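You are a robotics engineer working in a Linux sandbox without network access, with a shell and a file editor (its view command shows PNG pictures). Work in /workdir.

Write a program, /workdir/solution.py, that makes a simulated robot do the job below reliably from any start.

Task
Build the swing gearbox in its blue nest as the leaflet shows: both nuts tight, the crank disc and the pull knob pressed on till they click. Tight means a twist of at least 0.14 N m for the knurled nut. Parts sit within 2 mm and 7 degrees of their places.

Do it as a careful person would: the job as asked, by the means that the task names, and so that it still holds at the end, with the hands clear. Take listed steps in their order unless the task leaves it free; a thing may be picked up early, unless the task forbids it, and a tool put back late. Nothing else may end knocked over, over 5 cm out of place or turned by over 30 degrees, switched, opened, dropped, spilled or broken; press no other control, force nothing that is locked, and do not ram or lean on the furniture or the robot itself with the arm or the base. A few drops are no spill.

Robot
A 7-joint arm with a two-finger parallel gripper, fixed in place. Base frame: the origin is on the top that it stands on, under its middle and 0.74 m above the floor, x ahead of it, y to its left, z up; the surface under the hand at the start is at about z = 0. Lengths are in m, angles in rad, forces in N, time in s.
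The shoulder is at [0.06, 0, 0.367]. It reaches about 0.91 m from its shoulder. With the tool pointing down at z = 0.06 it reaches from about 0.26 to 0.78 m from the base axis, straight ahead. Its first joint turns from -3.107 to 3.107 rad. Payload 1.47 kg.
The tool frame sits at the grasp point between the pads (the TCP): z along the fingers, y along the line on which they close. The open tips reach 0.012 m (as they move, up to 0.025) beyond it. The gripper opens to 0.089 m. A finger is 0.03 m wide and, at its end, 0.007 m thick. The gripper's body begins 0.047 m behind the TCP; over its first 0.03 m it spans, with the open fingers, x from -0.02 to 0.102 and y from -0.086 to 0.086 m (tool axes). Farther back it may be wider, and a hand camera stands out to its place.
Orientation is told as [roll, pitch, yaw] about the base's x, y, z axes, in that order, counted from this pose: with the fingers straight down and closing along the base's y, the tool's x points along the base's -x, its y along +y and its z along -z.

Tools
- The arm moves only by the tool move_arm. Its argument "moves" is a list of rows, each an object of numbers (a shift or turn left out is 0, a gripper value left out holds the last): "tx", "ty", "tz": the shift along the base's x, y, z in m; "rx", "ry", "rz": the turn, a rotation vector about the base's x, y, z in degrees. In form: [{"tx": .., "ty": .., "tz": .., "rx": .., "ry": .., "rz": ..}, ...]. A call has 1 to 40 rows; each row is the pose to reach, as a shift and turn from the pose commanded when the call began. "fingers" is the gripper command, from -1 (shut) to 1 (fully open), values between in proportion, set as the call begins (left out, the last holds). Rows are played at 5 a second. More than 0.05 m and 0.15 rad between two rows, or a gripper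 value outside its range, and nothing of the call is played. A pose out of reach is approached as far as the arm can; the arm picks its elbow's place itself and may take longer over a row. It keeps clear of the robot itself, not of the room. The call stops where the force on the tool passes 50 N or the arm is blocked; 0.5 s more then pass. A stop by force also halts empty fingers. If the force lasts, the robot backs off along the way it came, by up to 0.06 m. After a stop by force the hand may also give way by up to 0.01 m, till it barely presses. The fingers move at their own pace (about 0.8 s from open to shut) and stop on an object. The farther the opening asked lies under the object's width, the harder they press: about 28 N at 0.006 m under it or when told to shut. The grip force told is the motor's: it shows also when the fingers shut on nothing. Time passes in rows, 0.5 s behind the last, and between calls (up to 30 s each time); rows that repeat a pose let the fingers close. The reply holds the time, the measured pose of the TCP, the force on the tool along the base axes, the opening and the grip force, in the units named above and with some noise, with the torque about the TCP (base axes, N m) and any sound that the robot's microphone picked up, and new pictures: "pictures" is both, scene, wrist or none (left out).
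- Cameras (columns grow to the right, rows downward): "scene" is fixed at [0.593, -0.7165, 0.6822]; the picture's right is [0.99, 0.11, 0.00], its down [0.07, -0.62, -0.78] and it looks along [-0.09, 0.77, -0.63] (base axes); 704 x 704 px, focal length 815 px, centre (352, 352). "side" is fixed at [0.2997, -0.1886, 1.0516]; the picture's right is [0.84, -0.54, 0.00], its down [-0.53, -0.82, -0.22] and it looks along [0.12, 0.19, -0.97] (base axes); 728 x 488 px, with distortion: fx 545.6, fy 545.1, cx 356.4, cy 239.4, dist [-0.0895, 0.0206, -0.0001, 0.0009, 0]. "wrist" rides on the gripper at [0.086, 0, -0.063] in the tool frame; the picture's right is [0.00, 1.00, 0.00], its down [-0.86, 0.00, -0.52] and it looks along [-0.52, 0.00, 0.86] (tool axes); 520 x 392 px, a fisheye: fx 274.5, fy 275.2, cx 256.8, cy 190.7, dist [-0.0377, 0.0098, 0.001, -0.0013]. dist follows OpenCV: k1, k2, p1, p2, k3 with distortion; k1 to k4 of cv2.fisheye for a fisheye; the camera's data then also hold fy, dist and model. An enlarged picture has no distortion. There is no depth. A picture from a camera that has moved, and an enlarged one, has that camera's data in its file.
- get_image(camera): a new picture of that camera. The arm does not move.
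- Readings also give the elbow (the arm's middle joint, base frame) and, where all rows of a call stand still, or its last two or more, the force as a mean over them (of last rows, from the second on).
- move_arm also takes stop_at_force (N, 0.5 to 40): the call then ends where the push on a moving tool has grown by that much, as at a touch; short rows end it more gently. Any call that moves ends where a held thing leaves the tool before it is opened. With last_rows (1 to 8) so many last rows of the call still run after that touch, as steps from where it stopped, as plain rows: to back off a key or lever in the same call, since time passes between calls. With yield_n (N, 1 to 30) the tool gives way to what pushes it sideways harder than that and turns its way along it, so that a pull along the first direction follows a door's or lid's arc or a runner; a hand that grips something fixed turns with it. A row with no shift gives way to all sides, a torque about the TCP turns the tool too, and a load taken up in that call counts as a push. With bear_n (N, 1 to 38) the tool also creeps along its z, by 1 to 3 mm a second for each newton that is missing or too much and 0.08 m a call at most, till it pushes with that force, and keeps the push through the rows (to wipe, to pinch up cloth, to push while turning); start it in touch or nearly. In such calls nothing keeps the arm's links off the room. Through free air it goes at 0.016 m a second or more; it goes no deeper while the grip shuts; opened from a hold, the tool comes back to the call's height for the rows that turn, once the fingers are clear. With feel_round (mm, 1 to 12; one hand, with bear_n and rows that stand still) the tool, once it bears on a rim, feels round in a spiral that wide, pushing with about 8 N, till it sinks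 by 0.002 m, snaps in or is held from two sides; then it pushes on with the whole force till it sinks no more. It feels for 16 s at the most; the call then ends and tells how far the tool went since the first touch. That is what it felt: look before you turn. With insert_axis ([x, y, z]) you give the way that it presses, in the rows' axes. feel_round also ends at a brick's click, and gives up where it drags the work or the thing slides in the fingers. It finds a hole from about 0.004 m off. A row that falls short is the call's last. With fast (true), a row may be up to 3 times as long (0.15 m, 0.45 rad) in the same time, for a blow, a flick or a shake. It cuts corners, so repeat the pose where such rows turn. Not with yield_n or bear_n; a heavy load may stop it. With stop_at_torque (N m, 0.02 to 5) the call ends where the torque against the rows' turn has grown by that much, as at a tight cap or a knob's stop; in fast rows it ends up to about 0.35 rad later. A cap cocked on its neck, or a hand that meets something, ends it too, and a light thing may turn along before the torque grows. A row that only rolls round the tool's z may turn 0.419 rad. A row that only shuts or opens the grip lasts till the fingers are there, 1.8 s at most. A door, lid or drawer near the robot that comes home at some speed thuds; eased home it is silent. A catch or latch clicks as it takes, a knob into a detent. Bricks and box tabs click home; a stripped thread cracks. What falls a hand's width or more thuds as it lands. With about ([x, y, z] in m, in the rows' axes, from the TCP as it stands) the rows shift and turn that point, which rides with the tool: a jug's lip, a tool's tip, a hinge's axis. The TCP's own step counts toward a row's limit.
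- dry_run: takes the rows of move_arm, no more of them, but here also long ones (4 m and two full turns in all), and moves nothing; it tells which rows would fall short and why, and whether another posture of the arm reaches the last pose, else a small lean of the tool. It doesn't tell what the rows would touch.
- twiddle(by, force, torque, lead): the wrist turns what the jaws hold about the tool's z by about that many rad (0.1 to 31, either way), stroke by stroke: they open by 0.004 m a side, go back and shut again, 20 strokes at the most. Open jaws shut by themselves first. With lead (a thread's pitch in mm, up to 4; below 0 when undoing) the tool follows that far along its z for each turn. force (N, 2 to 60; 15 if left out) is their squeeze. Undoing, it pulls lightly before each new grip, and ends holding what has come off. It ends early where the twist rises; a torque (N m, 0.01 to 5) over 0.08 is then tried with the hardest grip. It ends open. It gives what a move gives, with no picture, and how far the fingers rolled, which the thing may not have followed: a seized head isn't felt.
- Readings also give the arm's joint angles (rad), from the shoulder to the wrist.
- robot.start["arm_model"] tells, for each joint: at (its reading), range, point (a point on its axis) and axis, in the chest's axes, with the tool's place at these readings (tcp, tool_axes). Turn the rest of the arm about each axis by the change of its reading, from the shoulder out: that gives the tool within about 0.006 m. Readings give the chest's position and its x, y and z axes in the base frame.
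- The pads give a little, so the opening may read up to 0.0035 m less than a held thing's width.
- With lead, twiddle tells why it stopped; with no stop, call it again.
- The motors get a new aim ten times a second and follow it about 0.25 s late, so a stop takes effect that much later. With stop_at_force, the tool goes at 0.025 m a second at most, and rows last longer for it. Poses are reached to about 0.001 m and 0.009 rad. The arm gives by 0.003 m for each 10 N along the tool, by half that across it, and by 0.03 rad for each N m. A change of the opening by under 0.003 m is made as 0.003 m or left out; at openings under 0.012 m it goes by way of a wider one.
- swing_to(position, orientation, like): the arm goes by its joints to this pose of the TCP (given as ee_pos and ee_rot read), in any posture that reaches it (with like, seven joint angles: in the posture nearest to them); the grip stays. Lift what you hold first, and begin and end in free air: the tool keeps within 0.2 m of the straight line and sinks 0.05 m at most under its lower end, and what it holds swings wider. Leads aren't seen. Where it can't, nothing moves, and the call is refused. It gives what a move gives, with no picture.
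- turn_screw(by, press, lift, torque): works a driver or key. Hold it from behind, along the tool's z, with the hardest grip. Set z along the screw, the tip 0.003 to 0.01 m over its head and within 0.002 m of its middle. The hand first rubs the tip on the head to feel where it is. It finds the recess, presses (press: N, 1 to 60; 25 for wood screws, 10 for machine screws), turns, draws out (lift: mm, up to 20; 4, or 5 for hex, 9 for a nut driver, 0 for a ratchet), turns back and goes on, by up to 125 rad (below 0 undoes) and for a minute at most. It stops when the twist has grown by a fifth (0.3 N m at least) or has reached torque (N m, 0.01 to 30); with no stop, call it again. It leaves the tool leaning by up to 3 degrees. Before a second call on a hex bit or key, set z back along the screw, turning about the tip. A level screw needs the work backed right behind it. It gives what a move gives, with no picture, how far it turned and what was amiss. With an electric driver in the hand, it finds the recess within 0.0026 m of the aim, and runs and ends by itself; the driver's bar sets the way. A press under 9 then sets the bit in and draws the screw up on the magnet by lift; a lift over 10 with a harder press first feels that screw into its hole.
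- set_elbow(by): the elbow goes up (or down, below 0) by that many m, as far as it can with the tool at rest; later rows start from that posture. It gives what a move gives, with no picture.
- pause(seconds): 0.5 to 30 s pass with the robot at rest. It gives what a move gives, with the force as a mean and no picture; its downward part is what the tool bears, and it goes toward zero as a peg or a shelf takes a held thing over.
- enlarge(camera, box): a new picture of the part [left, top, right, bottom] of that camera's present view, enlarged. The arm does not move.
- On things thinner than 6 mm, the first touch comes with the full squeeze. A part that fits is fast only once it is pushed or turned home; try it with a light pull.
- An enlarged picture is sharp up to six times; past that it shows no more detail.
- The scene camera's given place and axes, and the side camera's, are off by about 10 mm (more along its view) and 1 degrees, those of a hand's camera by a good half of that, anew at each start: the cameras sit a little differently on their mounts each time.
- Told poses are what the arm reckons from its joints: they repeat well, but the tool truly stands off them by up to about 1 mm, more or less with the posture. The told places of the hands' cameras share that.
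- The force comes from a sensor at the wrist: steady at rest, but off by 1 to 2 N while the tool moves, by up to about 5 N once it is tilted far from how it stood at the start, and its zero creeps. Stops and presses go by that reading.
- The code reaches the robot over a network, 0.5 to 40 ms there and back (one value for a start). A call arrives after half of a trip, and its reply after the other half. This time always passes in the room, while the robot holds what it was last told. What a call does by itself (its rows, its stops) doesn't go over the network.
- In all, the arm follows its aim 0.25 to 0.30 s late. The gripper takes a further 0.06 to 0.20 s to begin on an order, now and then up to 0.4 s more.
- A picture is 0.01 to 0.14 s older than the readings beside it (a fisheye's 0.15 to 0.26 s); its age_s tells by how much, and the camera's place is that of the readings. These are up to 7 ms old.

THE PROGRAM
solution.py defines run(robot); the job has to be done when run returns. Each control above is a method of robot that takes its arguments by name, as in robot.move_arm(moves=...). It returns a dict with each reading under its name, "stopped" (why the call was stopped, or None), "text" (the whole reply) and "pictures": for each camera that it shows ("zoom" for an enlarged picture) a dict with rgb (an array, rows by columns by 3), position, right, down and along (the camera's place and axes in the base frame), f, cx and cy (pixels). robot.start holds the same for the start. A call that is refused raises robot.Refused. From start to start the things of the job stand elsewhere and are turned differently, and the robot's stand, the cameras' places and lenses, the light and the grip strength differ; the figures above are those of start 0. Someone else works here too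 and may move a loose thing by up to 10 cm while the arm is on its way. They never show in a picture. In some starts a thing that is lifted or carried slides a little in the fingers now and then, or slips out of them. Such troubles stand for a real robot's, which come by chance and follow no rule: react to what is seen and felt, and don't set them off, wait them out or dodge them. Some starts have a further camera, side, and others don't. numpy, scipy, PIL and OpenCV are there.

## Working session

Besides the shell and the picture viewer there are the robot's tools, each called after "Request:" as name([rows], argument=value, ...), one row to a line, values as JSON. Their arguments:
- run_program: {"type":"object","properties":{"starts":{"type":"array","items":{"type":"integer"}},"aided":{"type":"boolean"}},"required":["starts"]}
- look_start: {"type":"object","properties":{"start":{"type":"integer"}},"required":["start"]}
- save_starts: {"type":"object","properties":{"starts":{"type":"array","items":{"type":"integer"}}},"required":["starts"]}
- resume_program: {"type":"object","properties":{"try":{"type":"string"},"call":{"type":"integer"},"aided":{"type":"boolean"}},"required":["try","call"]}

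Start 0 reads:
clock: 0.0
ee_pos: [0.3437, -0.3062, 0.3064]
ee_rot: [0.0, 0.0, 0.0]
wrist_force: [0.0, 0.0, 0.0]
ft_torque: [0.0, 0.0, 0.0]
opening: 0.0887
gripper_force: 0.1
joint angles: [-0.895, -0.148, 0.07, 2.264, 0.012, 1.026, 2.307]
elbow: [0.068, -0.004, 0.6648]
chest position: [0.0, 0.0, 0.3671]
chest axes: [[1.0, 0.0003, 0.0], [-0.0003, 1.0, 0.0], [0.0, 0.0, 1.0]]
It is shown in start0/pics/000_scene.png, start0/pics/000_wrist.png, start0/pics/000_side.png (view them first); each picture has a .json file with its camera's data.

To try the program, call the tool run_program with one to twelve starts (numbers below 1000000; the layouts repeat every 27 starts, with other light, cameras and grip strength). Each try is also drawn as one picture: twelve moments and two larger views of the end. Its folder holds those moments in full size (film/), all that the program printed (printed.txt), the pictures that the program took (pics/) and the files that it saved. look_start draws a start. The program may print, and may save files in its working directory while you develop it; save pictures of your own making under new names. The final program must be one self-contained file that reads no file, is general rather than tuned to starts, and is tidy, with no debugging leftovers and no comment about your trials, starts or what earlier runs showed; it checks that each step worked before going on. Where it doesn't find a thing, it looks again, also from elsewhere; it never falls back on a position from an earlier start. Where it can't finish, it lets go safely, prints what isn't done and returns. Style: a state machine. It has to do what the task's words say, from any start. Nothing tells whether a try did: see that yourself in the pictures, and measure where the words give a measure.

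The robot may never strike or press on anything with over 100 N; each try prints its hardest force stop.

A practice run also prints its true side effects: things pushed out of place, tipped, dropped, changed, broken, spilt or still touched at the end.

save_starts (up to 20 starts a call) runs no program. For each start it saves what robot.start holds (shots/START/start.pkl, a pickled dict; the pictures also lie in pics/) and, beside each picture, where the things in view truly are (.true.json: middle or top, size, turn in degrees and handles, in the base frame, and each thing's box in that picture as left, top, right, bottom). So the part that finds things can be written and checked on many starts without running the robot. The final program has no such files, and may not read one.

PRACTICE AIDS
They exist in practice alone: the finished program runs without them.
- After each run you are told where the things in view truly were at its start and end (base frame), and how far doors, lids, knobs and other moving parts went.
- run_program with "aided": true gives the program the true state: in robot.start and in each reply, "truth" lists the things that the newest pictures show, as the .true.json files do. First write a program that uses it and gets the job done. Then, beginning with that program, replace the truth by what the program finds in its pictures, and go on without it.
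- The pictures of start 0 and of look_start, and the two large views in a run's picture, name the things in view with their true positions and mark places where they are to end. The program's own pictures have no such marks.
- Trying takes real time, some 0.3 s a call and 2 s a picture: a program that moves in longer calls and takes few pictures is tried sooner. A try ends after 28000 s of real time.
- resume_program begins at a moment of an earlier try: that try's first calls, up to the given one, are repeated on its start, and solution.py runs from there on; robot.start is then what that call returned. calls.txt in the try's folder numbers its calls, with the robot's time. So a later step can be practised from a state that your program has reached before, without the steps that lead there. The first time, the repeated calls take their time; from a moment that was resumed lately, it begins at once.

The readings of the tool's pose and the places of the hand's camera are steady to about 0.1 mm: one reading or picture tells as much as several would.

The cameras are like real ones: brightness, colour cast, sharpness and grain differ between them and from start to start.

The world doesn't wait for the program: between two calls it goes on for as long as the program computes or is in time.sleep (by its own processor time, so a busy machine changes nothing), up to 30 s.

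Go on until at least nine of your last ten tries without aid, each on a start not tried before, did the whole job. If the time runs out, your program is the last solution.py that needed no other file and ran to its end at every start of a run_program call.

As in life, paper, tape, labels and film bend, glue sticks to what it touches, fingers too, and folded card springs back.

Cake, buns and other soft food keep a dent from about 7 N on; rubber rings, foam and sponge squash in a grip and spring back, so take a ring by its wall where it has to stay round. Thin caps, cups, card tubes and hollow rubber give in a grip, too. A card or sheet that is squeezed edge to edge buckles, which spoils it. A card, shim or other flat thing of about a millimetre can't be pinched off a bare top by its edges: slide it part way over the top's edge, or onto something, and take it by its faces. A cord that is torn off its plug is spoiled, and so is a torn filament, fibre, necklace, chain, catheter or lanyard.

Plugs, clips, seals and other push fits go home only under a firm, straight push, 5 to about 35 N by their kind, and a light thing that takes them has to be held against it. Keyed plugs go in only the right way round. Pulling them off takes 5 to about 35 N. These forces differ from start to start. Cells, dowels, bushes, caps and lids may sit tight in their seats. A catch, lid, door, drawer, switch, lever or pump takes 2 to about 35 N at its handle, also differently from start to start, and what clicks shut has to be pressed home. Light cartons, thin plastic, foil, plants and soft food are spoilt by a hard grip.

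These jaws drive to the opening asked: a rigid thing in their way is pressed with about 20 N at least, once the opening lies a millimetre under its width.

```bash
cd /workdir; ls -laR . | head -50; cat start0/pics/*.json; nproc; free -g; python3 -c "import cv2, scipy, numpy; print(cv2.__version__, scipy.__version__, numpy.__version__)"
```

```text
.:
total 16
drwxr-xr-x  4 agent agent 4096 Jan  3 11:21 .
drwxr-xr-x 22 root  root  4096 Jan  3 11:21 ..
drwxr-xr-x  2 agent agent 4096 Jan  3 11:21 pics
drwxr-xr-x  3 agent agent 4096 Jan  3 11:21 start0

./pics:
total 8
drwxr-xr-x 2 agent agent 4096 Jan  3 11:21 .
drwxr-xr-x 4 agent agent 4096 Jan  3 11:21 ..

./start0:
total 12
drwxr-xr-x 3 agent agent 4096 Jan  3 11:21 .
drwxr-xr-x 4 agent agent 4096 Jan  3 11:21 ..
drwxr-xr-x 2 agent agent 4096 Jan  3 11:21 pics

./start0/pics:
total 1292
drwxr-xr-x 2 agent agent   4096 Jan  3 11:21 .
drwxr-xr-x 3 agent agent   4096 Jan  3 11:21 ..
-rw-r--r-- 1 agent agent    196 Jan  1  1970 000_scene.json
-rw-r--r-- 1 agent agent 578490 Jan  1  1970 000_scene.png
-rw-r--r-- 1 agent agent    276 Jan  1  1970 000_side.json
-rw-r--r-- 1 agent agent 436711 Jan  1  1970 000_side.png
-rw-r--r-- 1 agent agent    272 Jan  1  1970 000_wrist.json
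-rw-r--r-- 1 agent agent 282347 Jan  1  1970 000_wrist.png
{"position": [0.593, -0.7165, 0.6822], "right": [0.9937, 0.112, 0.0], "down": [0.0704, -0.6247, -0.7777], "along": [-0.0871, 0.7728, -0.6286], "f": 815.0, "cx": 352.0, "cy": 352.0, "age_s": 0.031}{"position": [0.2997, -0.1886, 1.0516], "right": [0.8416, -0.54, 0.0], "down": [-0.5264, -0.8203, -0.2236], "along": [0.1208, 0.1882, -0.9747], "f": 545.6, "cx": 356.4, "cy": 239.4, "fy": 545.1, "dist": [-0.0895, 0.0206, -0.0001, 0.0009, 0], "model": "radial", "age_s": 0.054}{"position": [0.2567, -0.3053, 0.3701], "right": [0.0001, 1.0, 0.0004], "down": [0.8558, -0.0004, 0.5174], "along": [0.5174, 0.0002, -0.8558], "f": 274.5, "cx": 256.8, "cy": 190.7, "fy": 275.2, "dist": [-0.0377, 0.0098, 0.001, -0.0013], "model": "fisheye", "age_s": 0.232}2
               total        used        free      shared  buff/cache   available
Mem:               3           0           3           0           0           3
Swap:              0           0           0
4.12.0 1.16.1 2.3.5
```

View /workdir/start0/pics/000_scene.png

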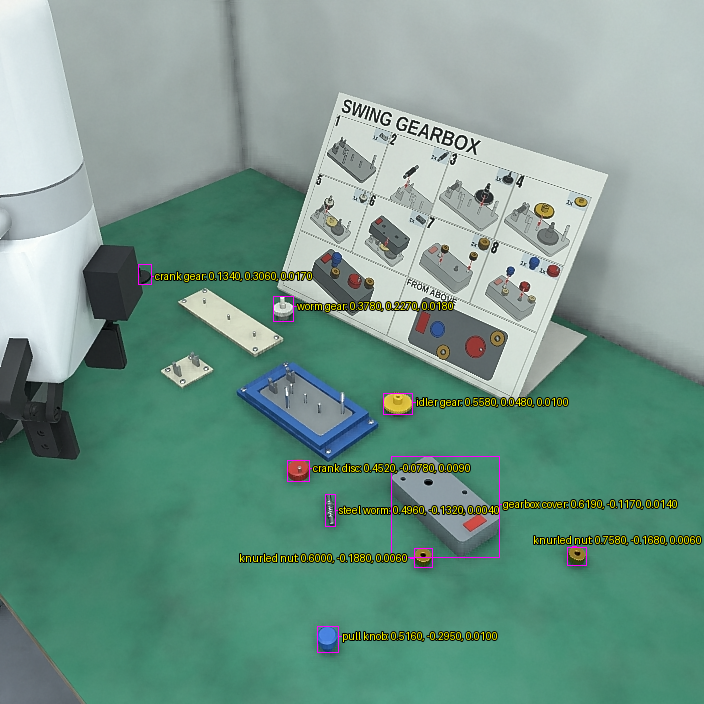

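View /workdir/start0/pics/000_wrist.png

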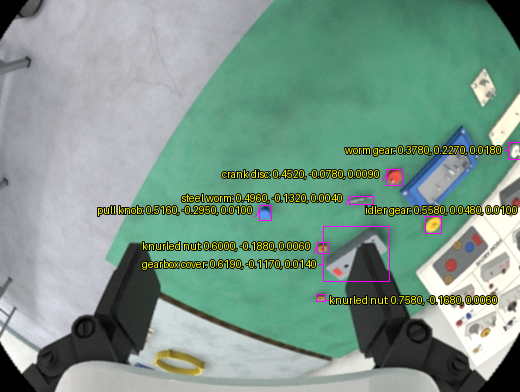

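View /workdir/start0/pics/000_side.png

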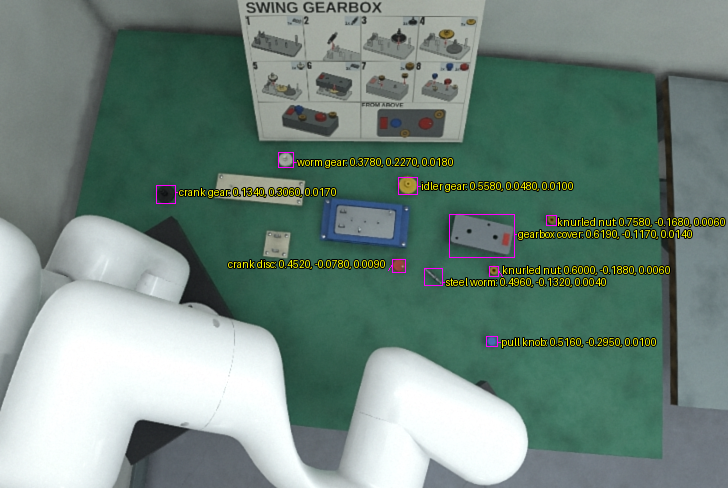

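Request:
save_starts(starts=[0,1,2,3,4,5,6,7,8,9,10,11,12,13,14,15,16,17,18,19])

```text
shots/0: start.pkl, pics/000_scene.true.json, pics/000_wrist.true.json, pics/000_side.true.json
shots/1: start.pkl, pics/000_scene.true.json, pics/000_wrist.true.json, pics/000_side.true.json
shots/2: start.pkl, pics/000_scene.true.json, pics/000_wrist.true.json, pics/000_side.true.json
shots/3: start.pkl, pics/000_scene.true.json, pics/000_wrist.true.json, pics/000_side.true.json
shots/4: start.pkl, pics/000_scene.true.json, pics/000_wrist.true.json, pics/000_side.true.json
shots/5: start.pkl, pics/000_scene.true.json, pics/000_wrist.true.json, pics/000_side.true.json
shots/6: start.pkl, pics/000_scene.true.json, pics/000_wrist.true.json, pics/000_side.true.json
shots/7: start.pkl, pics/000_scene.true.json, pics/000_wrist.true.json, pics/000_side.true.json
shots/8: start.pkl, pics/000_scene.true.json, pics/000_wrist.true.json, pics/000_side.true.json
shots/9: start.pkl, pics/000_scene.true.json, pics/000_wrist.true.json, pics/000_side.true.json
shots/10: start.pkl, pics/000_scene.true.json, pics/000_wrist.true.json, pics/000_side.true.json
shots/11: start.pkl, pics/000_scene.true.json, pics/000_wrist.true.json, pics/000_side.true.json
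shots/12: start.pkl, pics/000_scene.true.json, pics/000_wrist.true.json, pics/000_side.true.json
shots/13: start.pkl, pics/000_scene.true.json, pics/000_wrist.true.json, pics/000_side.true.json
shots/14: start.pkl, pics/000_scene.true.json, pics/000_wrist.true.json, pics/000_side.true.json
shots/15: start.pkl, pics/000_scene.true.json, pics/000_wrist.true.json, pics/000_side.true.json
shots/16: start.pkl, pics/000_scene.true.json, pics/000_wrist.true.json, pics/000_side.true.json
shots/17: start.pkl, pics/000_scene.true.json, pics/000_wrist.true.json, pics/000_side.true.json
shots/18: start.pkl, pics/000_scene.true.json, pics/000_wrist.true.json, pics/000_side.true.json
shots/19: start.pkl, pics/000_scene.true.json, pics/000_wrist.true.json, pics/000_side.true.json
```

Request:
look_start(start=1)

```text
clock: 0.0
ee_pos: [0.4554, 0.0302, 0.3306]
ee_rot: [0.0, -0.002, -0.001]
wrist_force: [0.0, 0.0, 0.0]
ft_torque: [0.0, 0.0, 0.0]
opening: 0.0888
gripper_force: 0.0
joint angles: [1.44, -0.712, -1.124, 2.243, -0.654, 1.316, -2.517]
elbow: [0.0839, -0.1789, 0.6038]
chest position: [0.0001, -0.0, 0.3668]
chest axes: [[1.0, 0.0005, 0.0], [-0.0005, 1.0, 0.0], [0.0, 0.0, 1.0]]
pictures: runs/002_start1/pics/000_scene.png, runs/002_start1/pics/000_wrist.png, runs/002_start1/pics/000_side.png
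```

Request:
save_starts(starts=[20,21,22,23,24,25,26,27,28,29,30,31,32,33,34,35,36,37,38,39])

```text
shots/20: start.pkl, pics/000_scene.true.json, pics/000_wrist.true.json, pics/000_side.true.json
shots/21: start.pkl, pics/000_scene.true.json, pics/000_wrist.true.json, pics/000_side.true.json
shots/22: start.pkl, pics/000_scene.true.json, pics/000_wrist.true.json, pics/000_side.true.json
shots/23: start.pkl, pics/000_scene.true.json, pics/000_wrist.true.json, pics/000_side.true.json
shots/24: start.pkl, pics/000_scene.true.json, pics/000_wrist.true.json, pics/000_side.true.json
shots/25: start.pkl, pics/000_scene.true.json, pics/000_wrist.true.json, pics/000_side.true.json
shots/26: start.pkl, pics/000_scene.true.json, pics/000_wrist.true.json, pics/000_side.true.json
shots/27: start.pkl, pics/000_scene.true.json, pics/000_wrist.true.json, pics/000_side.true.json
shots/28: start.pkl, pics/000_scene.true.json, pics/000_wrist.true.json, pics/000_side.true.json
shots/29: start.pkl, pics/000_scene.true.json, pics/000_wrist.true.json, pics/000_side.true.json
shots/30: start.pkl, pics/000_scene.true.json, pics/000_wrist.true.json, pics/000_side.true.json
shots/31: start.pkl, pics/000_scene.true.json, pics/000_wrist.true.json, pics/000_side.true.json
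shots/32: start.pkl, pics/000_scene.true.json, pics/000_wrist.true.json, pics/000_side.true.json
shots/33: start.pkl, pics/000_scene.true.json, pics/000_wrist.true.json, pics/000_side.true.json
shots/34: start.pkl, pics/000_scene.true.json, pics/000_wrist.true.json, pics/000_side.true.json
shots/35: start.pkl, pics/000_scene.true.json, pics/000_wrist.true.json, pics/000_side.true.json
shots/36: start.pkl, pics/000_scene.true.json, pics/000_wrist.true.json, pics/000_side.true.json
shots/37: start.pkl, pics/000_scene.true.json, pics/000_wrist.true.json, pics/000_side.true.json
shots/38: start.pkl, pics/000_scene.true.json, pics/000_wrist.true.json, pics/000_side.true.json
shots/39: start.pkl, pics/000_scene.true.json, pics/000_wrist.true.json, pics/000_side.true.json
```

```bash
cd /workdir; cat shots/0/pics/000_scene.true.json; echo; python3 -c "
import pickle
d=pickle.load(open('shots/0/start.pkl','rb'))
for k,v in d.items():
    if k!='pictures': print(k,repr(v))
for k,v in d['pictures'].items():
    print(k,{a:(b if a!='rgb' else b.shape) for a,b in v.items()})
"; ls shots/*/pics | head -30
```

```text
{"time_s": 0.0, "things": [{"name": "crank gear", "centre": [0.134, 0.306, 0.017], "size": [0.037, 0.037, 0.034], "yaw": 113.0, "tilt": 0, "foot_top_z": [0.0, 0.034], "box": [138, 264, 151, 284]}, {"name": "idler gear", "centre": [0.558, 0.048, 0.01], "size": [0.035, 0.035, 0.019], "yaw": -163.0, "tilt": 0, "foot_top_z": [0.0, 0.019], "box": [383, 393, 412, 414]}, {"name": "worm gear", "centre": [0.378, 0.227, 0.018], "size": [0.027, 0.027, 0.036], "yaw": -152.0, "tilt": 0, "foot_top_z": [0.0, 0.036], "box": [273, 296, 293, 321]}, {"name": "steel worm", "centre": [0.496, -0.132, 0.004], "size": [0.009, 0.042, 0.009], "yaw": 13.0, "tilt": 176, "foot_top_z": [0.0, 0.009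], "box": [325, 494, 335, 526]}, {"name": "gearbox cover", "centre": [0.619, -0.117, 0.014], "size": [0.116, 0.058, 0.027], "yaw": 134.0, "tilt": 0, "foot_top_z": [0.0, 0.027], "box": [391, 456, 499, 557]}, {"name": "knurled nut", "centre": [0.6, -0.188, 0.006], "size": [0.017, 0.017, 0.012], "yaw": 2.0, "tilt": 0, "foot_top_z": [0.0, 0.012], "box": [414, 548, 432, 567]}, {"name": "knurled nut", "centre": [0.758, -0.168, 0.006], "size": [0.017, 0.017, 0.012], "yaw": 60.0, "tilt": 0, "foot_top_z": [0.0, 0.012], "box": [567, 547, 586, 565]}, {"name": "crank disc", "centre": [0.452, -0.078, 0.009], "size": [0.025, 0.025, 0.018], "yaw": -66.0, "tilt": 0, "foot_top_z": [0.0, 0.018], "box": [287, 460, 309, 481]}, {"name": "pull knob", "centre": [0.516, -0.295, 0.01], "size": [0.019, 0.019, 0.02], "yaw": -53.0, "tilt": 0, "foot_top_z": [0.0, 0.02], "box": [317, 626, 338, 652]}]}
stopped None
text 'clock: 0.0\nee_pos: [0.3437, -0.3062, 0.3064]\nee_rot: [0.0, 0.0, 0.0]\nwrist_force: [0.0, 0.0, 0.0]\nft_torque: [0.0, 0.0, 0.0]\nopening: 0.0887\ngripper_force: 0.1\njoint angles: [-0.895, -0.148, 0.07, 2.264, 0.012, 1.026, 2.307]\nelbow: [0.068, -0.004, 0.6648]\nchest position: [0.0, 0.0, 0.3671]\nchest axes: [[1.0, 0.0003, 0.0], [-0.0003, 1.0, 0.0], [0.0, 0.0, 1.0]]'
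clock 0.0
ee_pos [0.3437, -0.3062, 0.3064]
ee_rot [0.0, 0.0, 0.0]
wrist_force [0.0, 0.0, 0.0]
ft_torque [0.0, 0.0, 0.0]
opening 0.0887
gripper_force 0.1
joint angles [-0.895, -0.148, 0.07, 2.264, 0.012, 1.026, 2.307]
elbow [0.068, -0.004, 0.6648]
chest position [0.0, 0.0, 0.3671]
chest axes [[1.0, 0.0003, 0.0], [-0.0003, 1.0, 0.0], [0.0, 0.0, 1.0]]
arm_model {'at': [-0.89605, -0.14905, 0.06929, 2.26439, 0.01187, 1.02608, 2.30802], 'range': [[-3.05433, 3.05433], [-2.02458, 2.05949], [-3.05433, 3.05433], [-0.05236, 3.15905], [-3.05433, 3.05433], [-1.65806, 3.10669], [-3.05433, 3.05433]], 'point': [[0.06, 0.0, 0.0], [0.06, 0.0, 0.0], [0.0328, 0.034, 0.2898], [0.068, -0.0042, 0.2976], [0.2926, -0.2502, 0.1863], [0.2926, -0.2502, 0.1863], [0.3436, -0.3065, 0.0893]], 'axis': [[0.0, 0.0, 1.0], [0.7808, 0.6247, 0.0], [-0.0928, 0.1159, 0.9889], [0.7362, 0.6767, -0.0103], [0.5748, -0.6332, -0.5183], [0.7404, 0.6722, -0.0001], [-0.0002, 0.0, -1.0]], 'slides': [False, False, False, False, False, False, False], 'tcp': [0.3436, -0.3065, -0.0605], 'tool_axes': [[-1.0, 0.0, 0.0002], [0.0, 1.0, 0.0], [-0.0002, 0.0, -1.0]]}
scene {'position': array([ 0.593 , -0.7165,  0.6822]), 'right': array([0.9937, 0.112 , 0.    ]), 'down': array([ 0.0704, -0.6247, -0.7777]), 'along': array([-0.0871,  0.7728, -0.6286]), 'f': 815.0, 'cx': 352.0, 'cy': 352.0, 'age_s': 0.031, 'rgb': (704, 704, 3)}
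wrist {'position': array([ 0.2567, -0.3053,  0.3701]), 'right': array([1.e-04, 1.e+00, 4.e-04]), 'down': array([ 8.558e-01, -4.000e-04,  5.174e-01]), 'along': array([ 5.174e-01,  2.000e-04, -8.558e-01]), 'f': 274.5, 'cx': 256.8, 'cy': 190.7, 'fy': 275.2, 'dist': array([-0.0377,  0.0098,  0.001 , -0.0013]), 'model': 'fisheye', 'age_s': 0.232, 'rgb': (392, 520, 3)}
side {'position': array([ 0.2997, -0.1886,  1.0516]), 'right': array([ 0.8416, -0.54  ,  0.    ]), 'down': array([-0.5264, -0.8203, -0.2236]), 'along': array([ 0.1208,  0.1882, -0.9747]), 'f': 545.6, 'cx': 356.4, 'cy': 239.4, 'fy': 545.1, 'dist': array([-0.0895,  0.0206, -0.0001,  0.0009,  0.    ]), 'model': 'radial', 'age_s': 0.054, 'rgb': (488, 728, 3)}
shots/0/pics:
000_scene.json
000_scene.png
000_scene.true.json
000_side.json
000_side.png
000_side.true.json
000_wrist.json
000_wrist.png
000_wrist.true.json

shots/1/pics:
000_scene.json
000_scene.png
000_scene.true.json
000_side.json
000_side.png
000_side.true.json
000_wrist.json
000_wrist.png
000_wrist.true.json

shots/10/pics:
000_scene.json
000_scene.png
000_scene.true.json
000_side.json
000_side.png
000_side.true.json
000_wrist.json
```

View /workdir/runs/002_start1/pics/000_scene.png

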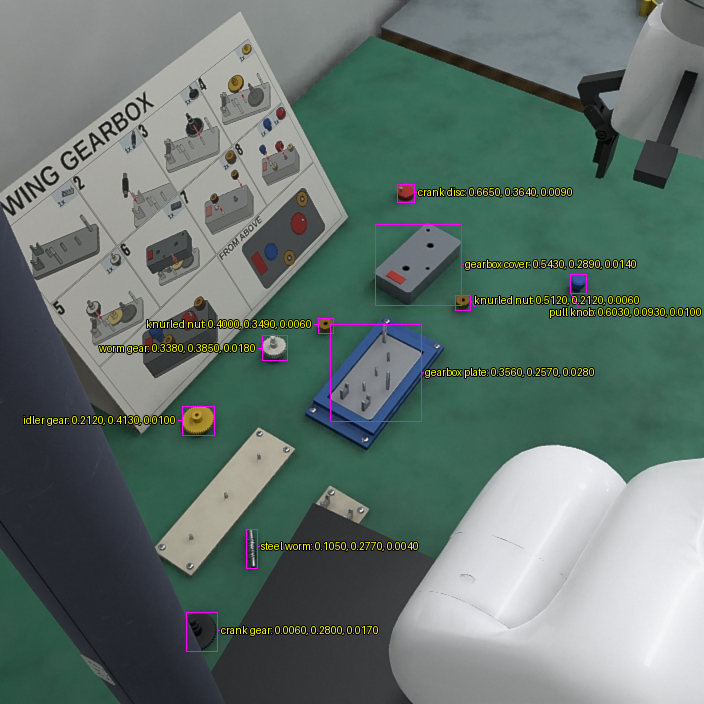

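```bash
cd /workdir; mkdir -p view; cat > mont.py <<'E'
import pickle,cv2,numpy as np,json,sys
def mont(ims,cols,sz):
    out=[]
    for im in ims:
        out.append(cv2.resize(im,sz,interpolation=cv2.INTER_AREA))
    while len(out)%cols: out.append(np.zeros_like(out[0]))
    return np.vstack([np.hstack(out[i:i+cols]) for i in range(0,len(out),cols)])
if __name__=='__main__':
  for k,rng in enumerate([range(0,9),range(9,18),range(18,27)]):
    ims=[]
    for s in rng:
        d=pickle.load(open(f'shots/{s}/start.pkl','rb'))
        im=d['pictures']['scene']['rgb'][:,:,::-1].copy()
        cv2.putText(im,str(s),(10,40),0,1.3,(0,0,255),3)
        ims.append(im)
    cv2.imwrite(f'view/m{k}.png',mont(ims,3,(600,600)))
E
python3 mont.py; python3 - <<'E'
import pickle,json,glob
for s in range(40):
    d=pickle.load(open(f'/workdir/shots/{s}/start.pkl','rb'))
    print(s,d['ee_pos'],d['ee_rot'],d['joint angles'],{k:v['rgb'].shape for k,v in d['pictures'].items()},d['pictures']['scene']['position'],d['chest position'])
E
```

```text
0 [0.3437, -0.3062, 0.3064] [0.0, 0.0, 0.0] [-0.895, -0.148, 0.07, 2.264, 0.012, 1.026, 2.307] {'scene': (704, 704, 3), 'wrist': (392, 520, 3), 'side': (488, 728, 3)} [ 0.593  -0.7165  0.6822] [0.0, 0.0, 0.3671]
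1 [0.4554, 0.0302, 0.3306] [0.0, -0.002, -0.001] [1.44, -0.712, -1.124, 2.243, -0.654, 1.316, -2.517] {'scene': (704, 704, 3), 'wrist': (392, 520, 3), 'side': (488, 728, 3)} [-0.1838 -0.0187  0.8494] [0.0001, -0.0, 0.3668]
2 [0.2847, 0.2298, 0.2726] [0.0, 0.0, 0.0] [0.744, -0.447, 0.051, 2.632, 0.026, 0.955, -2.367] {'scene': (704, 704, 3), 'wrist': (392, 520, 3), 'side': (488, 728, 3)} [-0.251   0.3154  0.5838] [-0.0001, -0.0, 0.3668]
3 [0.4227, 0.3266, 0.3458] [0.0, 0.0, 0.002] [0.609, 0.049, 0.126, 1.929, -0.007, 1.162, -2.403] {'scene': (704, 704, 3), 'wrist': (392, 520, 3), 'side': (488, 728, 3)} [ 0.9483 -0.1081  0.7057] [0.0001, -0.0001, 0.367]
4 [0.4629, -0.0083, 0.3136] [0.0, 0.0, 0.002] [1.515, 1.072, -1.951, 2.213, 0.953, 1.545, 2.351] {'scene': (704, 704, 3), 'wrist': (392, 520, 3), 'side': (488, 728, 3)} [0.4031 0.4439 0.9569] [-0.0002, 0.0001, 0.3671]
5 [0.4336, -0.1073, 0.3042] [0.0, 0.0, 0.0] [-0.838, -0.283, 0.525, 2.361, 0.164, 1.033, 2.728] {'scene': (704, 704, 3), 'wrist': (392, 520, 3), 'side': (488, 728, 3)} [ 0.3604 -0.4896  0.8701] [-0.0002, 0.0001, 0.367]
6 [0.4829, 0.0782, 0.2517] [0.0, -0.002, 0.0] [-1.367, 0.621, 1.676, 2.262, -0.716, 1.079, -2.419] {'scene': (704, 704, 3), 'wrist': (392, 520, 3), 'side': (488, 728, 3)} [ 0.376  -0.9129  1.0799] [0.0, 0.0, 0.367]
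7 [0.3169, -0.3259, 0.2697] [0.0, 0.0, 0.001] [-0.955, -0.11, 0.051, 2.337, 0.007, 0.915, 2.232] {'scene': (704, 704, 3), 'wrist': (392, 520, 3), 'side': (488, 728, 3)} [-0.3578 -1.0319  0.9685] [-0.0001, -0.0002, 0.367]
8 [0.3957, -0.3308, 0.3253] [0.0, 0.0, 0.002] [-0.759, 0.009, -0.019, 2.037, 0.0, 1.096, 2.361] {'scene': (704, 704, 3), 'wrist': (392, 520, 3), 'side': (488, 728, 3)} [-0.3051 -0.6531  0.6798] [-0.0001, -0.0001, 0.367]
9 [0.3542, -0.3044, 0.347] [0.0, 0.0, 0.0] [-0.859, -0.166, 0.054, 2.162, 0.01, 1.145, 2.332] {'scene': (704, 704, 3), 'wrist': (392, 520, 3), 'side': (488, 728, 3)} [-0.1599 -0.8094  0.7938] [-0.0001, 0.0001, 0.367]
10 [0.4311, 0.3152, 0.3431] [0.0, 0.0, 0.0] [0.578, 0.047, 0.127, 1.939, -0.007, 1.155, -2.433] {'scene': (704, 704, 3), 'wrist': (392, 520, 3), 'side': (488, 728, 3)} [ 0.5659 -0.5199  0.7143] [0.0001, 0.0, 0.3671]
11 [0.0602, -0.3669, 0.323] [0.0, 0.0, 0.0] [-1.67, -0.34, 0.093, 2.395, 0.035, 1.087, 1.541] {'scene': (704, 704, 3), 'wrist': (392, 520, 3), 'side': (488, 728, 3)} [-0.2082 -0.8246  0.7836] [-0.0002, -0.0, 0.3669]
12 [0.5024, -0.1822, 0.265] [0.0, 0.0, 0.0] [-0.29, 0.098, -0.103, 2.112, 0.012, 0.932, 2.742] {'scene': (704, 704, 3), 'wrist': (392, 520, 3), 'side': (488, 728, 3)} [-0.2452 -0.8462  0.7395] [0.0, 0.0, 0.3669]
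13 [0.2616, -0.1857, 0.3269] [0.006, 0.002, 0.002] [-0.85, -0.702, 0.087, 2.639, 0.063, 1.208, 2.335] {'scene': (704, 704, 3), 'wrist': (392, 520, 3), 'side': (488, 728, 3)} [-0.1249  0.4699  0.6927] [0.0002, -0.0001, 0.3671]
14 [0.1501, 0.3462, 0.3356] [0.0, 0.0, -0.002] [1.192, -0.386, 0.112, 2.395, 0.045, 1.131, -1.864] {'scene': (704, 704, 3), 'wrist': (392, 520, 3), 'side': (488, 728, 3)} [ 1.0091 -0.1178  0.6783] [0.0, 0.0, 0.3671]
15 [0.4664, 0.2593, 0.2746] [0.0, 0.002, -0.005] [0.19, 0.106, 0.389, 2.08, -0.047, 0.965, -2.534] {'scene': (704, 704, 3), 'wrist': (392, 520, 3), 'side': (488, 728, 3)} [ 0.3973 -0.5021  0.7285] [-0.0, -0.0002, 0.3672]
16 [0.4181, 0.1897, 0.3337] [0.0, 0.0, 0.001] [1.225, -0.283, -0.679, 2.248, -0.195, 1.126, -2.492] {'scene': (704, 704, 3), 'wrist': (392, 520, 3), 'side': (488, 728, 3)} [0.9415 0.0187 0.7694] [0.0002, 0.0002, 0.367]
17 [0.3647, 0.142, 0.2952] [0.0, 0.002, 0.0] [1.079, -0.51, -0.593, 2.534, -0.316, 1.065, -2.435] {'scene': (704, 704, 3), 'wrist': (392, 520, 3), 'side': (488, 728, 3)} [ 0.1645 -0.3984  0.5302] [-0.0001, 0.0, 0.3668]
18 [0.3829, -0.2944, 0.2739] [0.0, 0.0, 0.0] [-0.784, -0.044, 0.044, 2.251, 0.002, 0.934, 2.4] {'scene': (704, 704, 3), 'wrist': (392, 520, 3), 'side': (488, 728, 3)} [ 0.3323 -0.8326  0.6632] [-0.0001, 0.0, 0.3671]
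19 [0.1618, 0.4828, 0.2854] [0.0, 0.0, 0.002] [1.265, 0.12, 0.101, 2.021, -0.016, 1.002, -1.77] {'scene': (704, 704, 3), 'wrist': (392, 520, 3), 'side': (488, 728, 3)} [0.4834 0.9112 0.8395] [-0.0, 0.0, 0.367]
20 [0.4626, 0.0094, 0.275] [0.0, 0.0, 0.0] [1.408, -0.6, -1.26, 2.33, -0.644, 1.112, -2.611] {'scene': (704, 704, 3), 'wrist': (392, 520, 3), 'side': (488, 728, 3)} [-0.3687 -0.5188  0.9451] [-0.0001, 0.0, 0.367]
21 [0.4015, 0.2304, 0.3418] [0.002, -0.002, -0.003] [0.768, -0.204, -0.162, 2.213, -0.037, 1.129, -2.515] {'scene': (704, 704, 3), 'wrist': (392, 520, 3), 'side': (488, 728, 3)} [ 0.5525 -0.5767  0.8013] [-0.0002, 0.0001, 0.367]
22 [0.3417, 0.2471, 0.2616] [-0.002, 0.002, -0.002] [0.714, -0.229, 0.005, 2.482, 0.003, 0.892, -2.423] {'scene': (704, 704, 3), 'wrist': (392, 520, 3), 'side': (488, 728, 3)} [ 0.9127 -0.3061  0.6322] [-0.0, -0.0001, 0.367]
23 [0.4596, 0.0544, 0.3051] [0.0, 0.0, 0.0] [1.518, -0.656, -1.197, 2.274, -0.649, 1.222, -2.48] {'scene': (704, 704, 3), 'wrist': (392, 520, 3), 'side': (488, 728, 3)} [ 0.7223 -1.0028  1.0023] [0.0, -0.0, 0.3669]
24 [0.3628, 0.1468, 0.3029] [0.0, 0.0, 0.002] [1.091, -0.518, -0.583, 2.519, -0.312, 1.089, -2.423] {'scene': (704, 704, 3), 'wrist': (392, 520, 3), 'side': (488, 728, 3)} [ 0.478  -0.606   0.6054] [0.0002, -0.0001, 0.3671]
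25 [0.3229, -0.2782, 0.2923] [0.0, -0.002, -0.002] [-0.906, -0.251, 0.087, 2.409, 0.026, 0.984, 2.307] {'scene': (704, 704, 3), 'wrist': (392, 520, 3), 'side': (488, 728, 3)} [ 0.0123 -0.65    0.7166] [-0.0, -0.0001, 0.367]
26 [0.4562, 0.0769, 0.2838] [0.0, 0.0, 0.0] [1.541, -0.56, -1.225, 2.318, -0.592, 1.112, -2.478] {'scene': (704, 704, 3), 'wrist': (392, 520, 3), 'side': (488, 728, 3)} [0.4597 0.8448 0.744 ] [0.0, -0.0, 0.3671]
27 [0.3638, 0.1516, 0.3373] [0.0, 0.0, 0.002] [1.002, -0.511, -0.468, 2.438, -0.243, 1.178, -2.461] {'scene': (704, 704, 3), 'wrist': (392, 520, 3), 'side': (488, 728, 3)} [ 0.8061 -0.6435  0.6226] [0.0001, -0.0, 0.367]
28 [0.4172, 0.2005, 0.3416] [0.002, 0.002, 0.002] [1.054, -0.239, -0.504, 2.218, -0.124, 1.138, -2.529] {'scene': (704, 704, 3), 'wrist': (392, 520, 3), 'side': (488, 728, 3)} [ 0.8192 -0.2571  0.7107] [-0.0, -0.0002, 0.367]
29 [0.2324, 0.3559, 0.3138] [0.0, -0.002, 0.0] [1.007, -0.232, 0.106, 2.325, 0.028, 1.047, -2.044] {'scene': (704, 704, 3), 'wrist': (392, 520, 3), 'side': (488, 728, 3)} [0.5155 0.849  0.8001] [0.0, -0.0, 0.3672]
30 [0.2804, 0.328, 0.2916] [0.0, 0.0, 0.0] [0.859, -0.208, 0.117, 2.367, 0.028, 0.981, -2.187] {'scene': (704, 704, 3), 'wrist': (392, 520, 3), 'side': (488, 728, 3)} [1.0464 0.0625 0.6714] [-0.0001, -0.0002, 0.3672]
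31 [0.444, 0.2966, 0.3192] [0.0, 0.0, 0.0] [0.517, 0.059, 0.143, 1.993, -0.009, 1.087, -2.477] {'scene': (704, 704, 3), 'wrist': (392, 520, 3), 'side': (488, 728, 3)} [0.4125 0.8471 0.6515] [0.0001, 0.0001, 0.367]
32 [0.4564, 0.2467, 0.3126] [0.0, 0.0, 0.0] [0.431, 0.007, 0.126, 2.077, -0.002, 1.059, -2.583] {'scene': (704, 704, 3), 'wrist': (392, 520, 3), 'side': (488, 728, 3)} [ 0.3268 -0.4521  0.8857] [-0.0004, -0.0001, 0.3671]
33 [0.4394, -0.1453, 0.3158] [0.0, 0.0, 0.0] [-1.044, -0.246, 0.637, 2.283, 0.168, 1.065, 2.639] {'scene': (704, 704, 3), 'wrist': (392, 520, 3), 'side': (488, 728, 3)} [ 0.4217 -0.9983  0.978 ] [-0.0003, 0.0001, 0.3672]
34 [0.3135, -0.2273, 0.3263] [0.002, -0.002, 0.0] [-0.827, -0.442, 0.086, 2.466, 0.042, 1.115, 2.374] {'scene': (704, 704, 3), 'wrist': (392, 520, 3), 'side': (488, 728, 3)} [-0.0731 -0.8225  0.7853] [-0.0001, 0.0001, 0.3669]
35 [0.3177, -0.2425, 0.3338] [0.0, 0.0, -0.002] [-0.841, -0.398, 0.077, 2.41, 0.033, 1.127, 2.36] {'scene': (704, 704, 3), 'wrist': (392, 520, 3), 'side': (488, 728, 3)} [-0.2117 -0.657   0.7643] [0.0, 0.0001, 0.3671]
36 [0.2522, -0.2636, 0.2722] [0.0, 0.0, 0.0] [-1.016, -0.426, 0.073, 2.618, 0.038, 0.949, 2.171] {'scene': (704, 704, 3), 'wrist': (392, 520, 3), 'side': (488, 728, 3)} [ 0.0644 -0.9943  0.7184] [-0.0, -0.0, 0.3668]
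37 [0.491, 0.2102, 0.2859] [0.0, 0.0, 0.0] [0.171, 0.079, 0.288, 2.075, -0.026, 0.991, -2.669] {'scene': (704, 704, 3), 'wrist': (392, 520, 3), 'side': (488, 728, 3)} [ 0.4789 -0.5172  0.7466] [-0.0001, 0.0001, 0.3669]
38 [0.4247, -0.1837, 0.3045] [0.0, 0.0, 0.0] [-0.757, -0.185, 0.279, 2.299, 0.059, 1.021, 2.627] {'scene': (704, 704, 3), 'wrist': (392, 520, 3), 'side': (488, 728, 3)} [-0.1881 -0.9379  0.6141] [0.0003, 0.0, 0.367]
39 [0.1022, -0.4221, 0.3379] [0.0, 0.002, 0.002] [-1.566, -0.157, 0.089, 2.178, 0.014, 1.119, 1.658] {'scene': (704, 704, 3), 'wrist': (392, 520, 3), 'side': (488, 728, 3)} [-0.0942 -1.1413  1.0043] [0.0001, -0.0001, 0.367]
```

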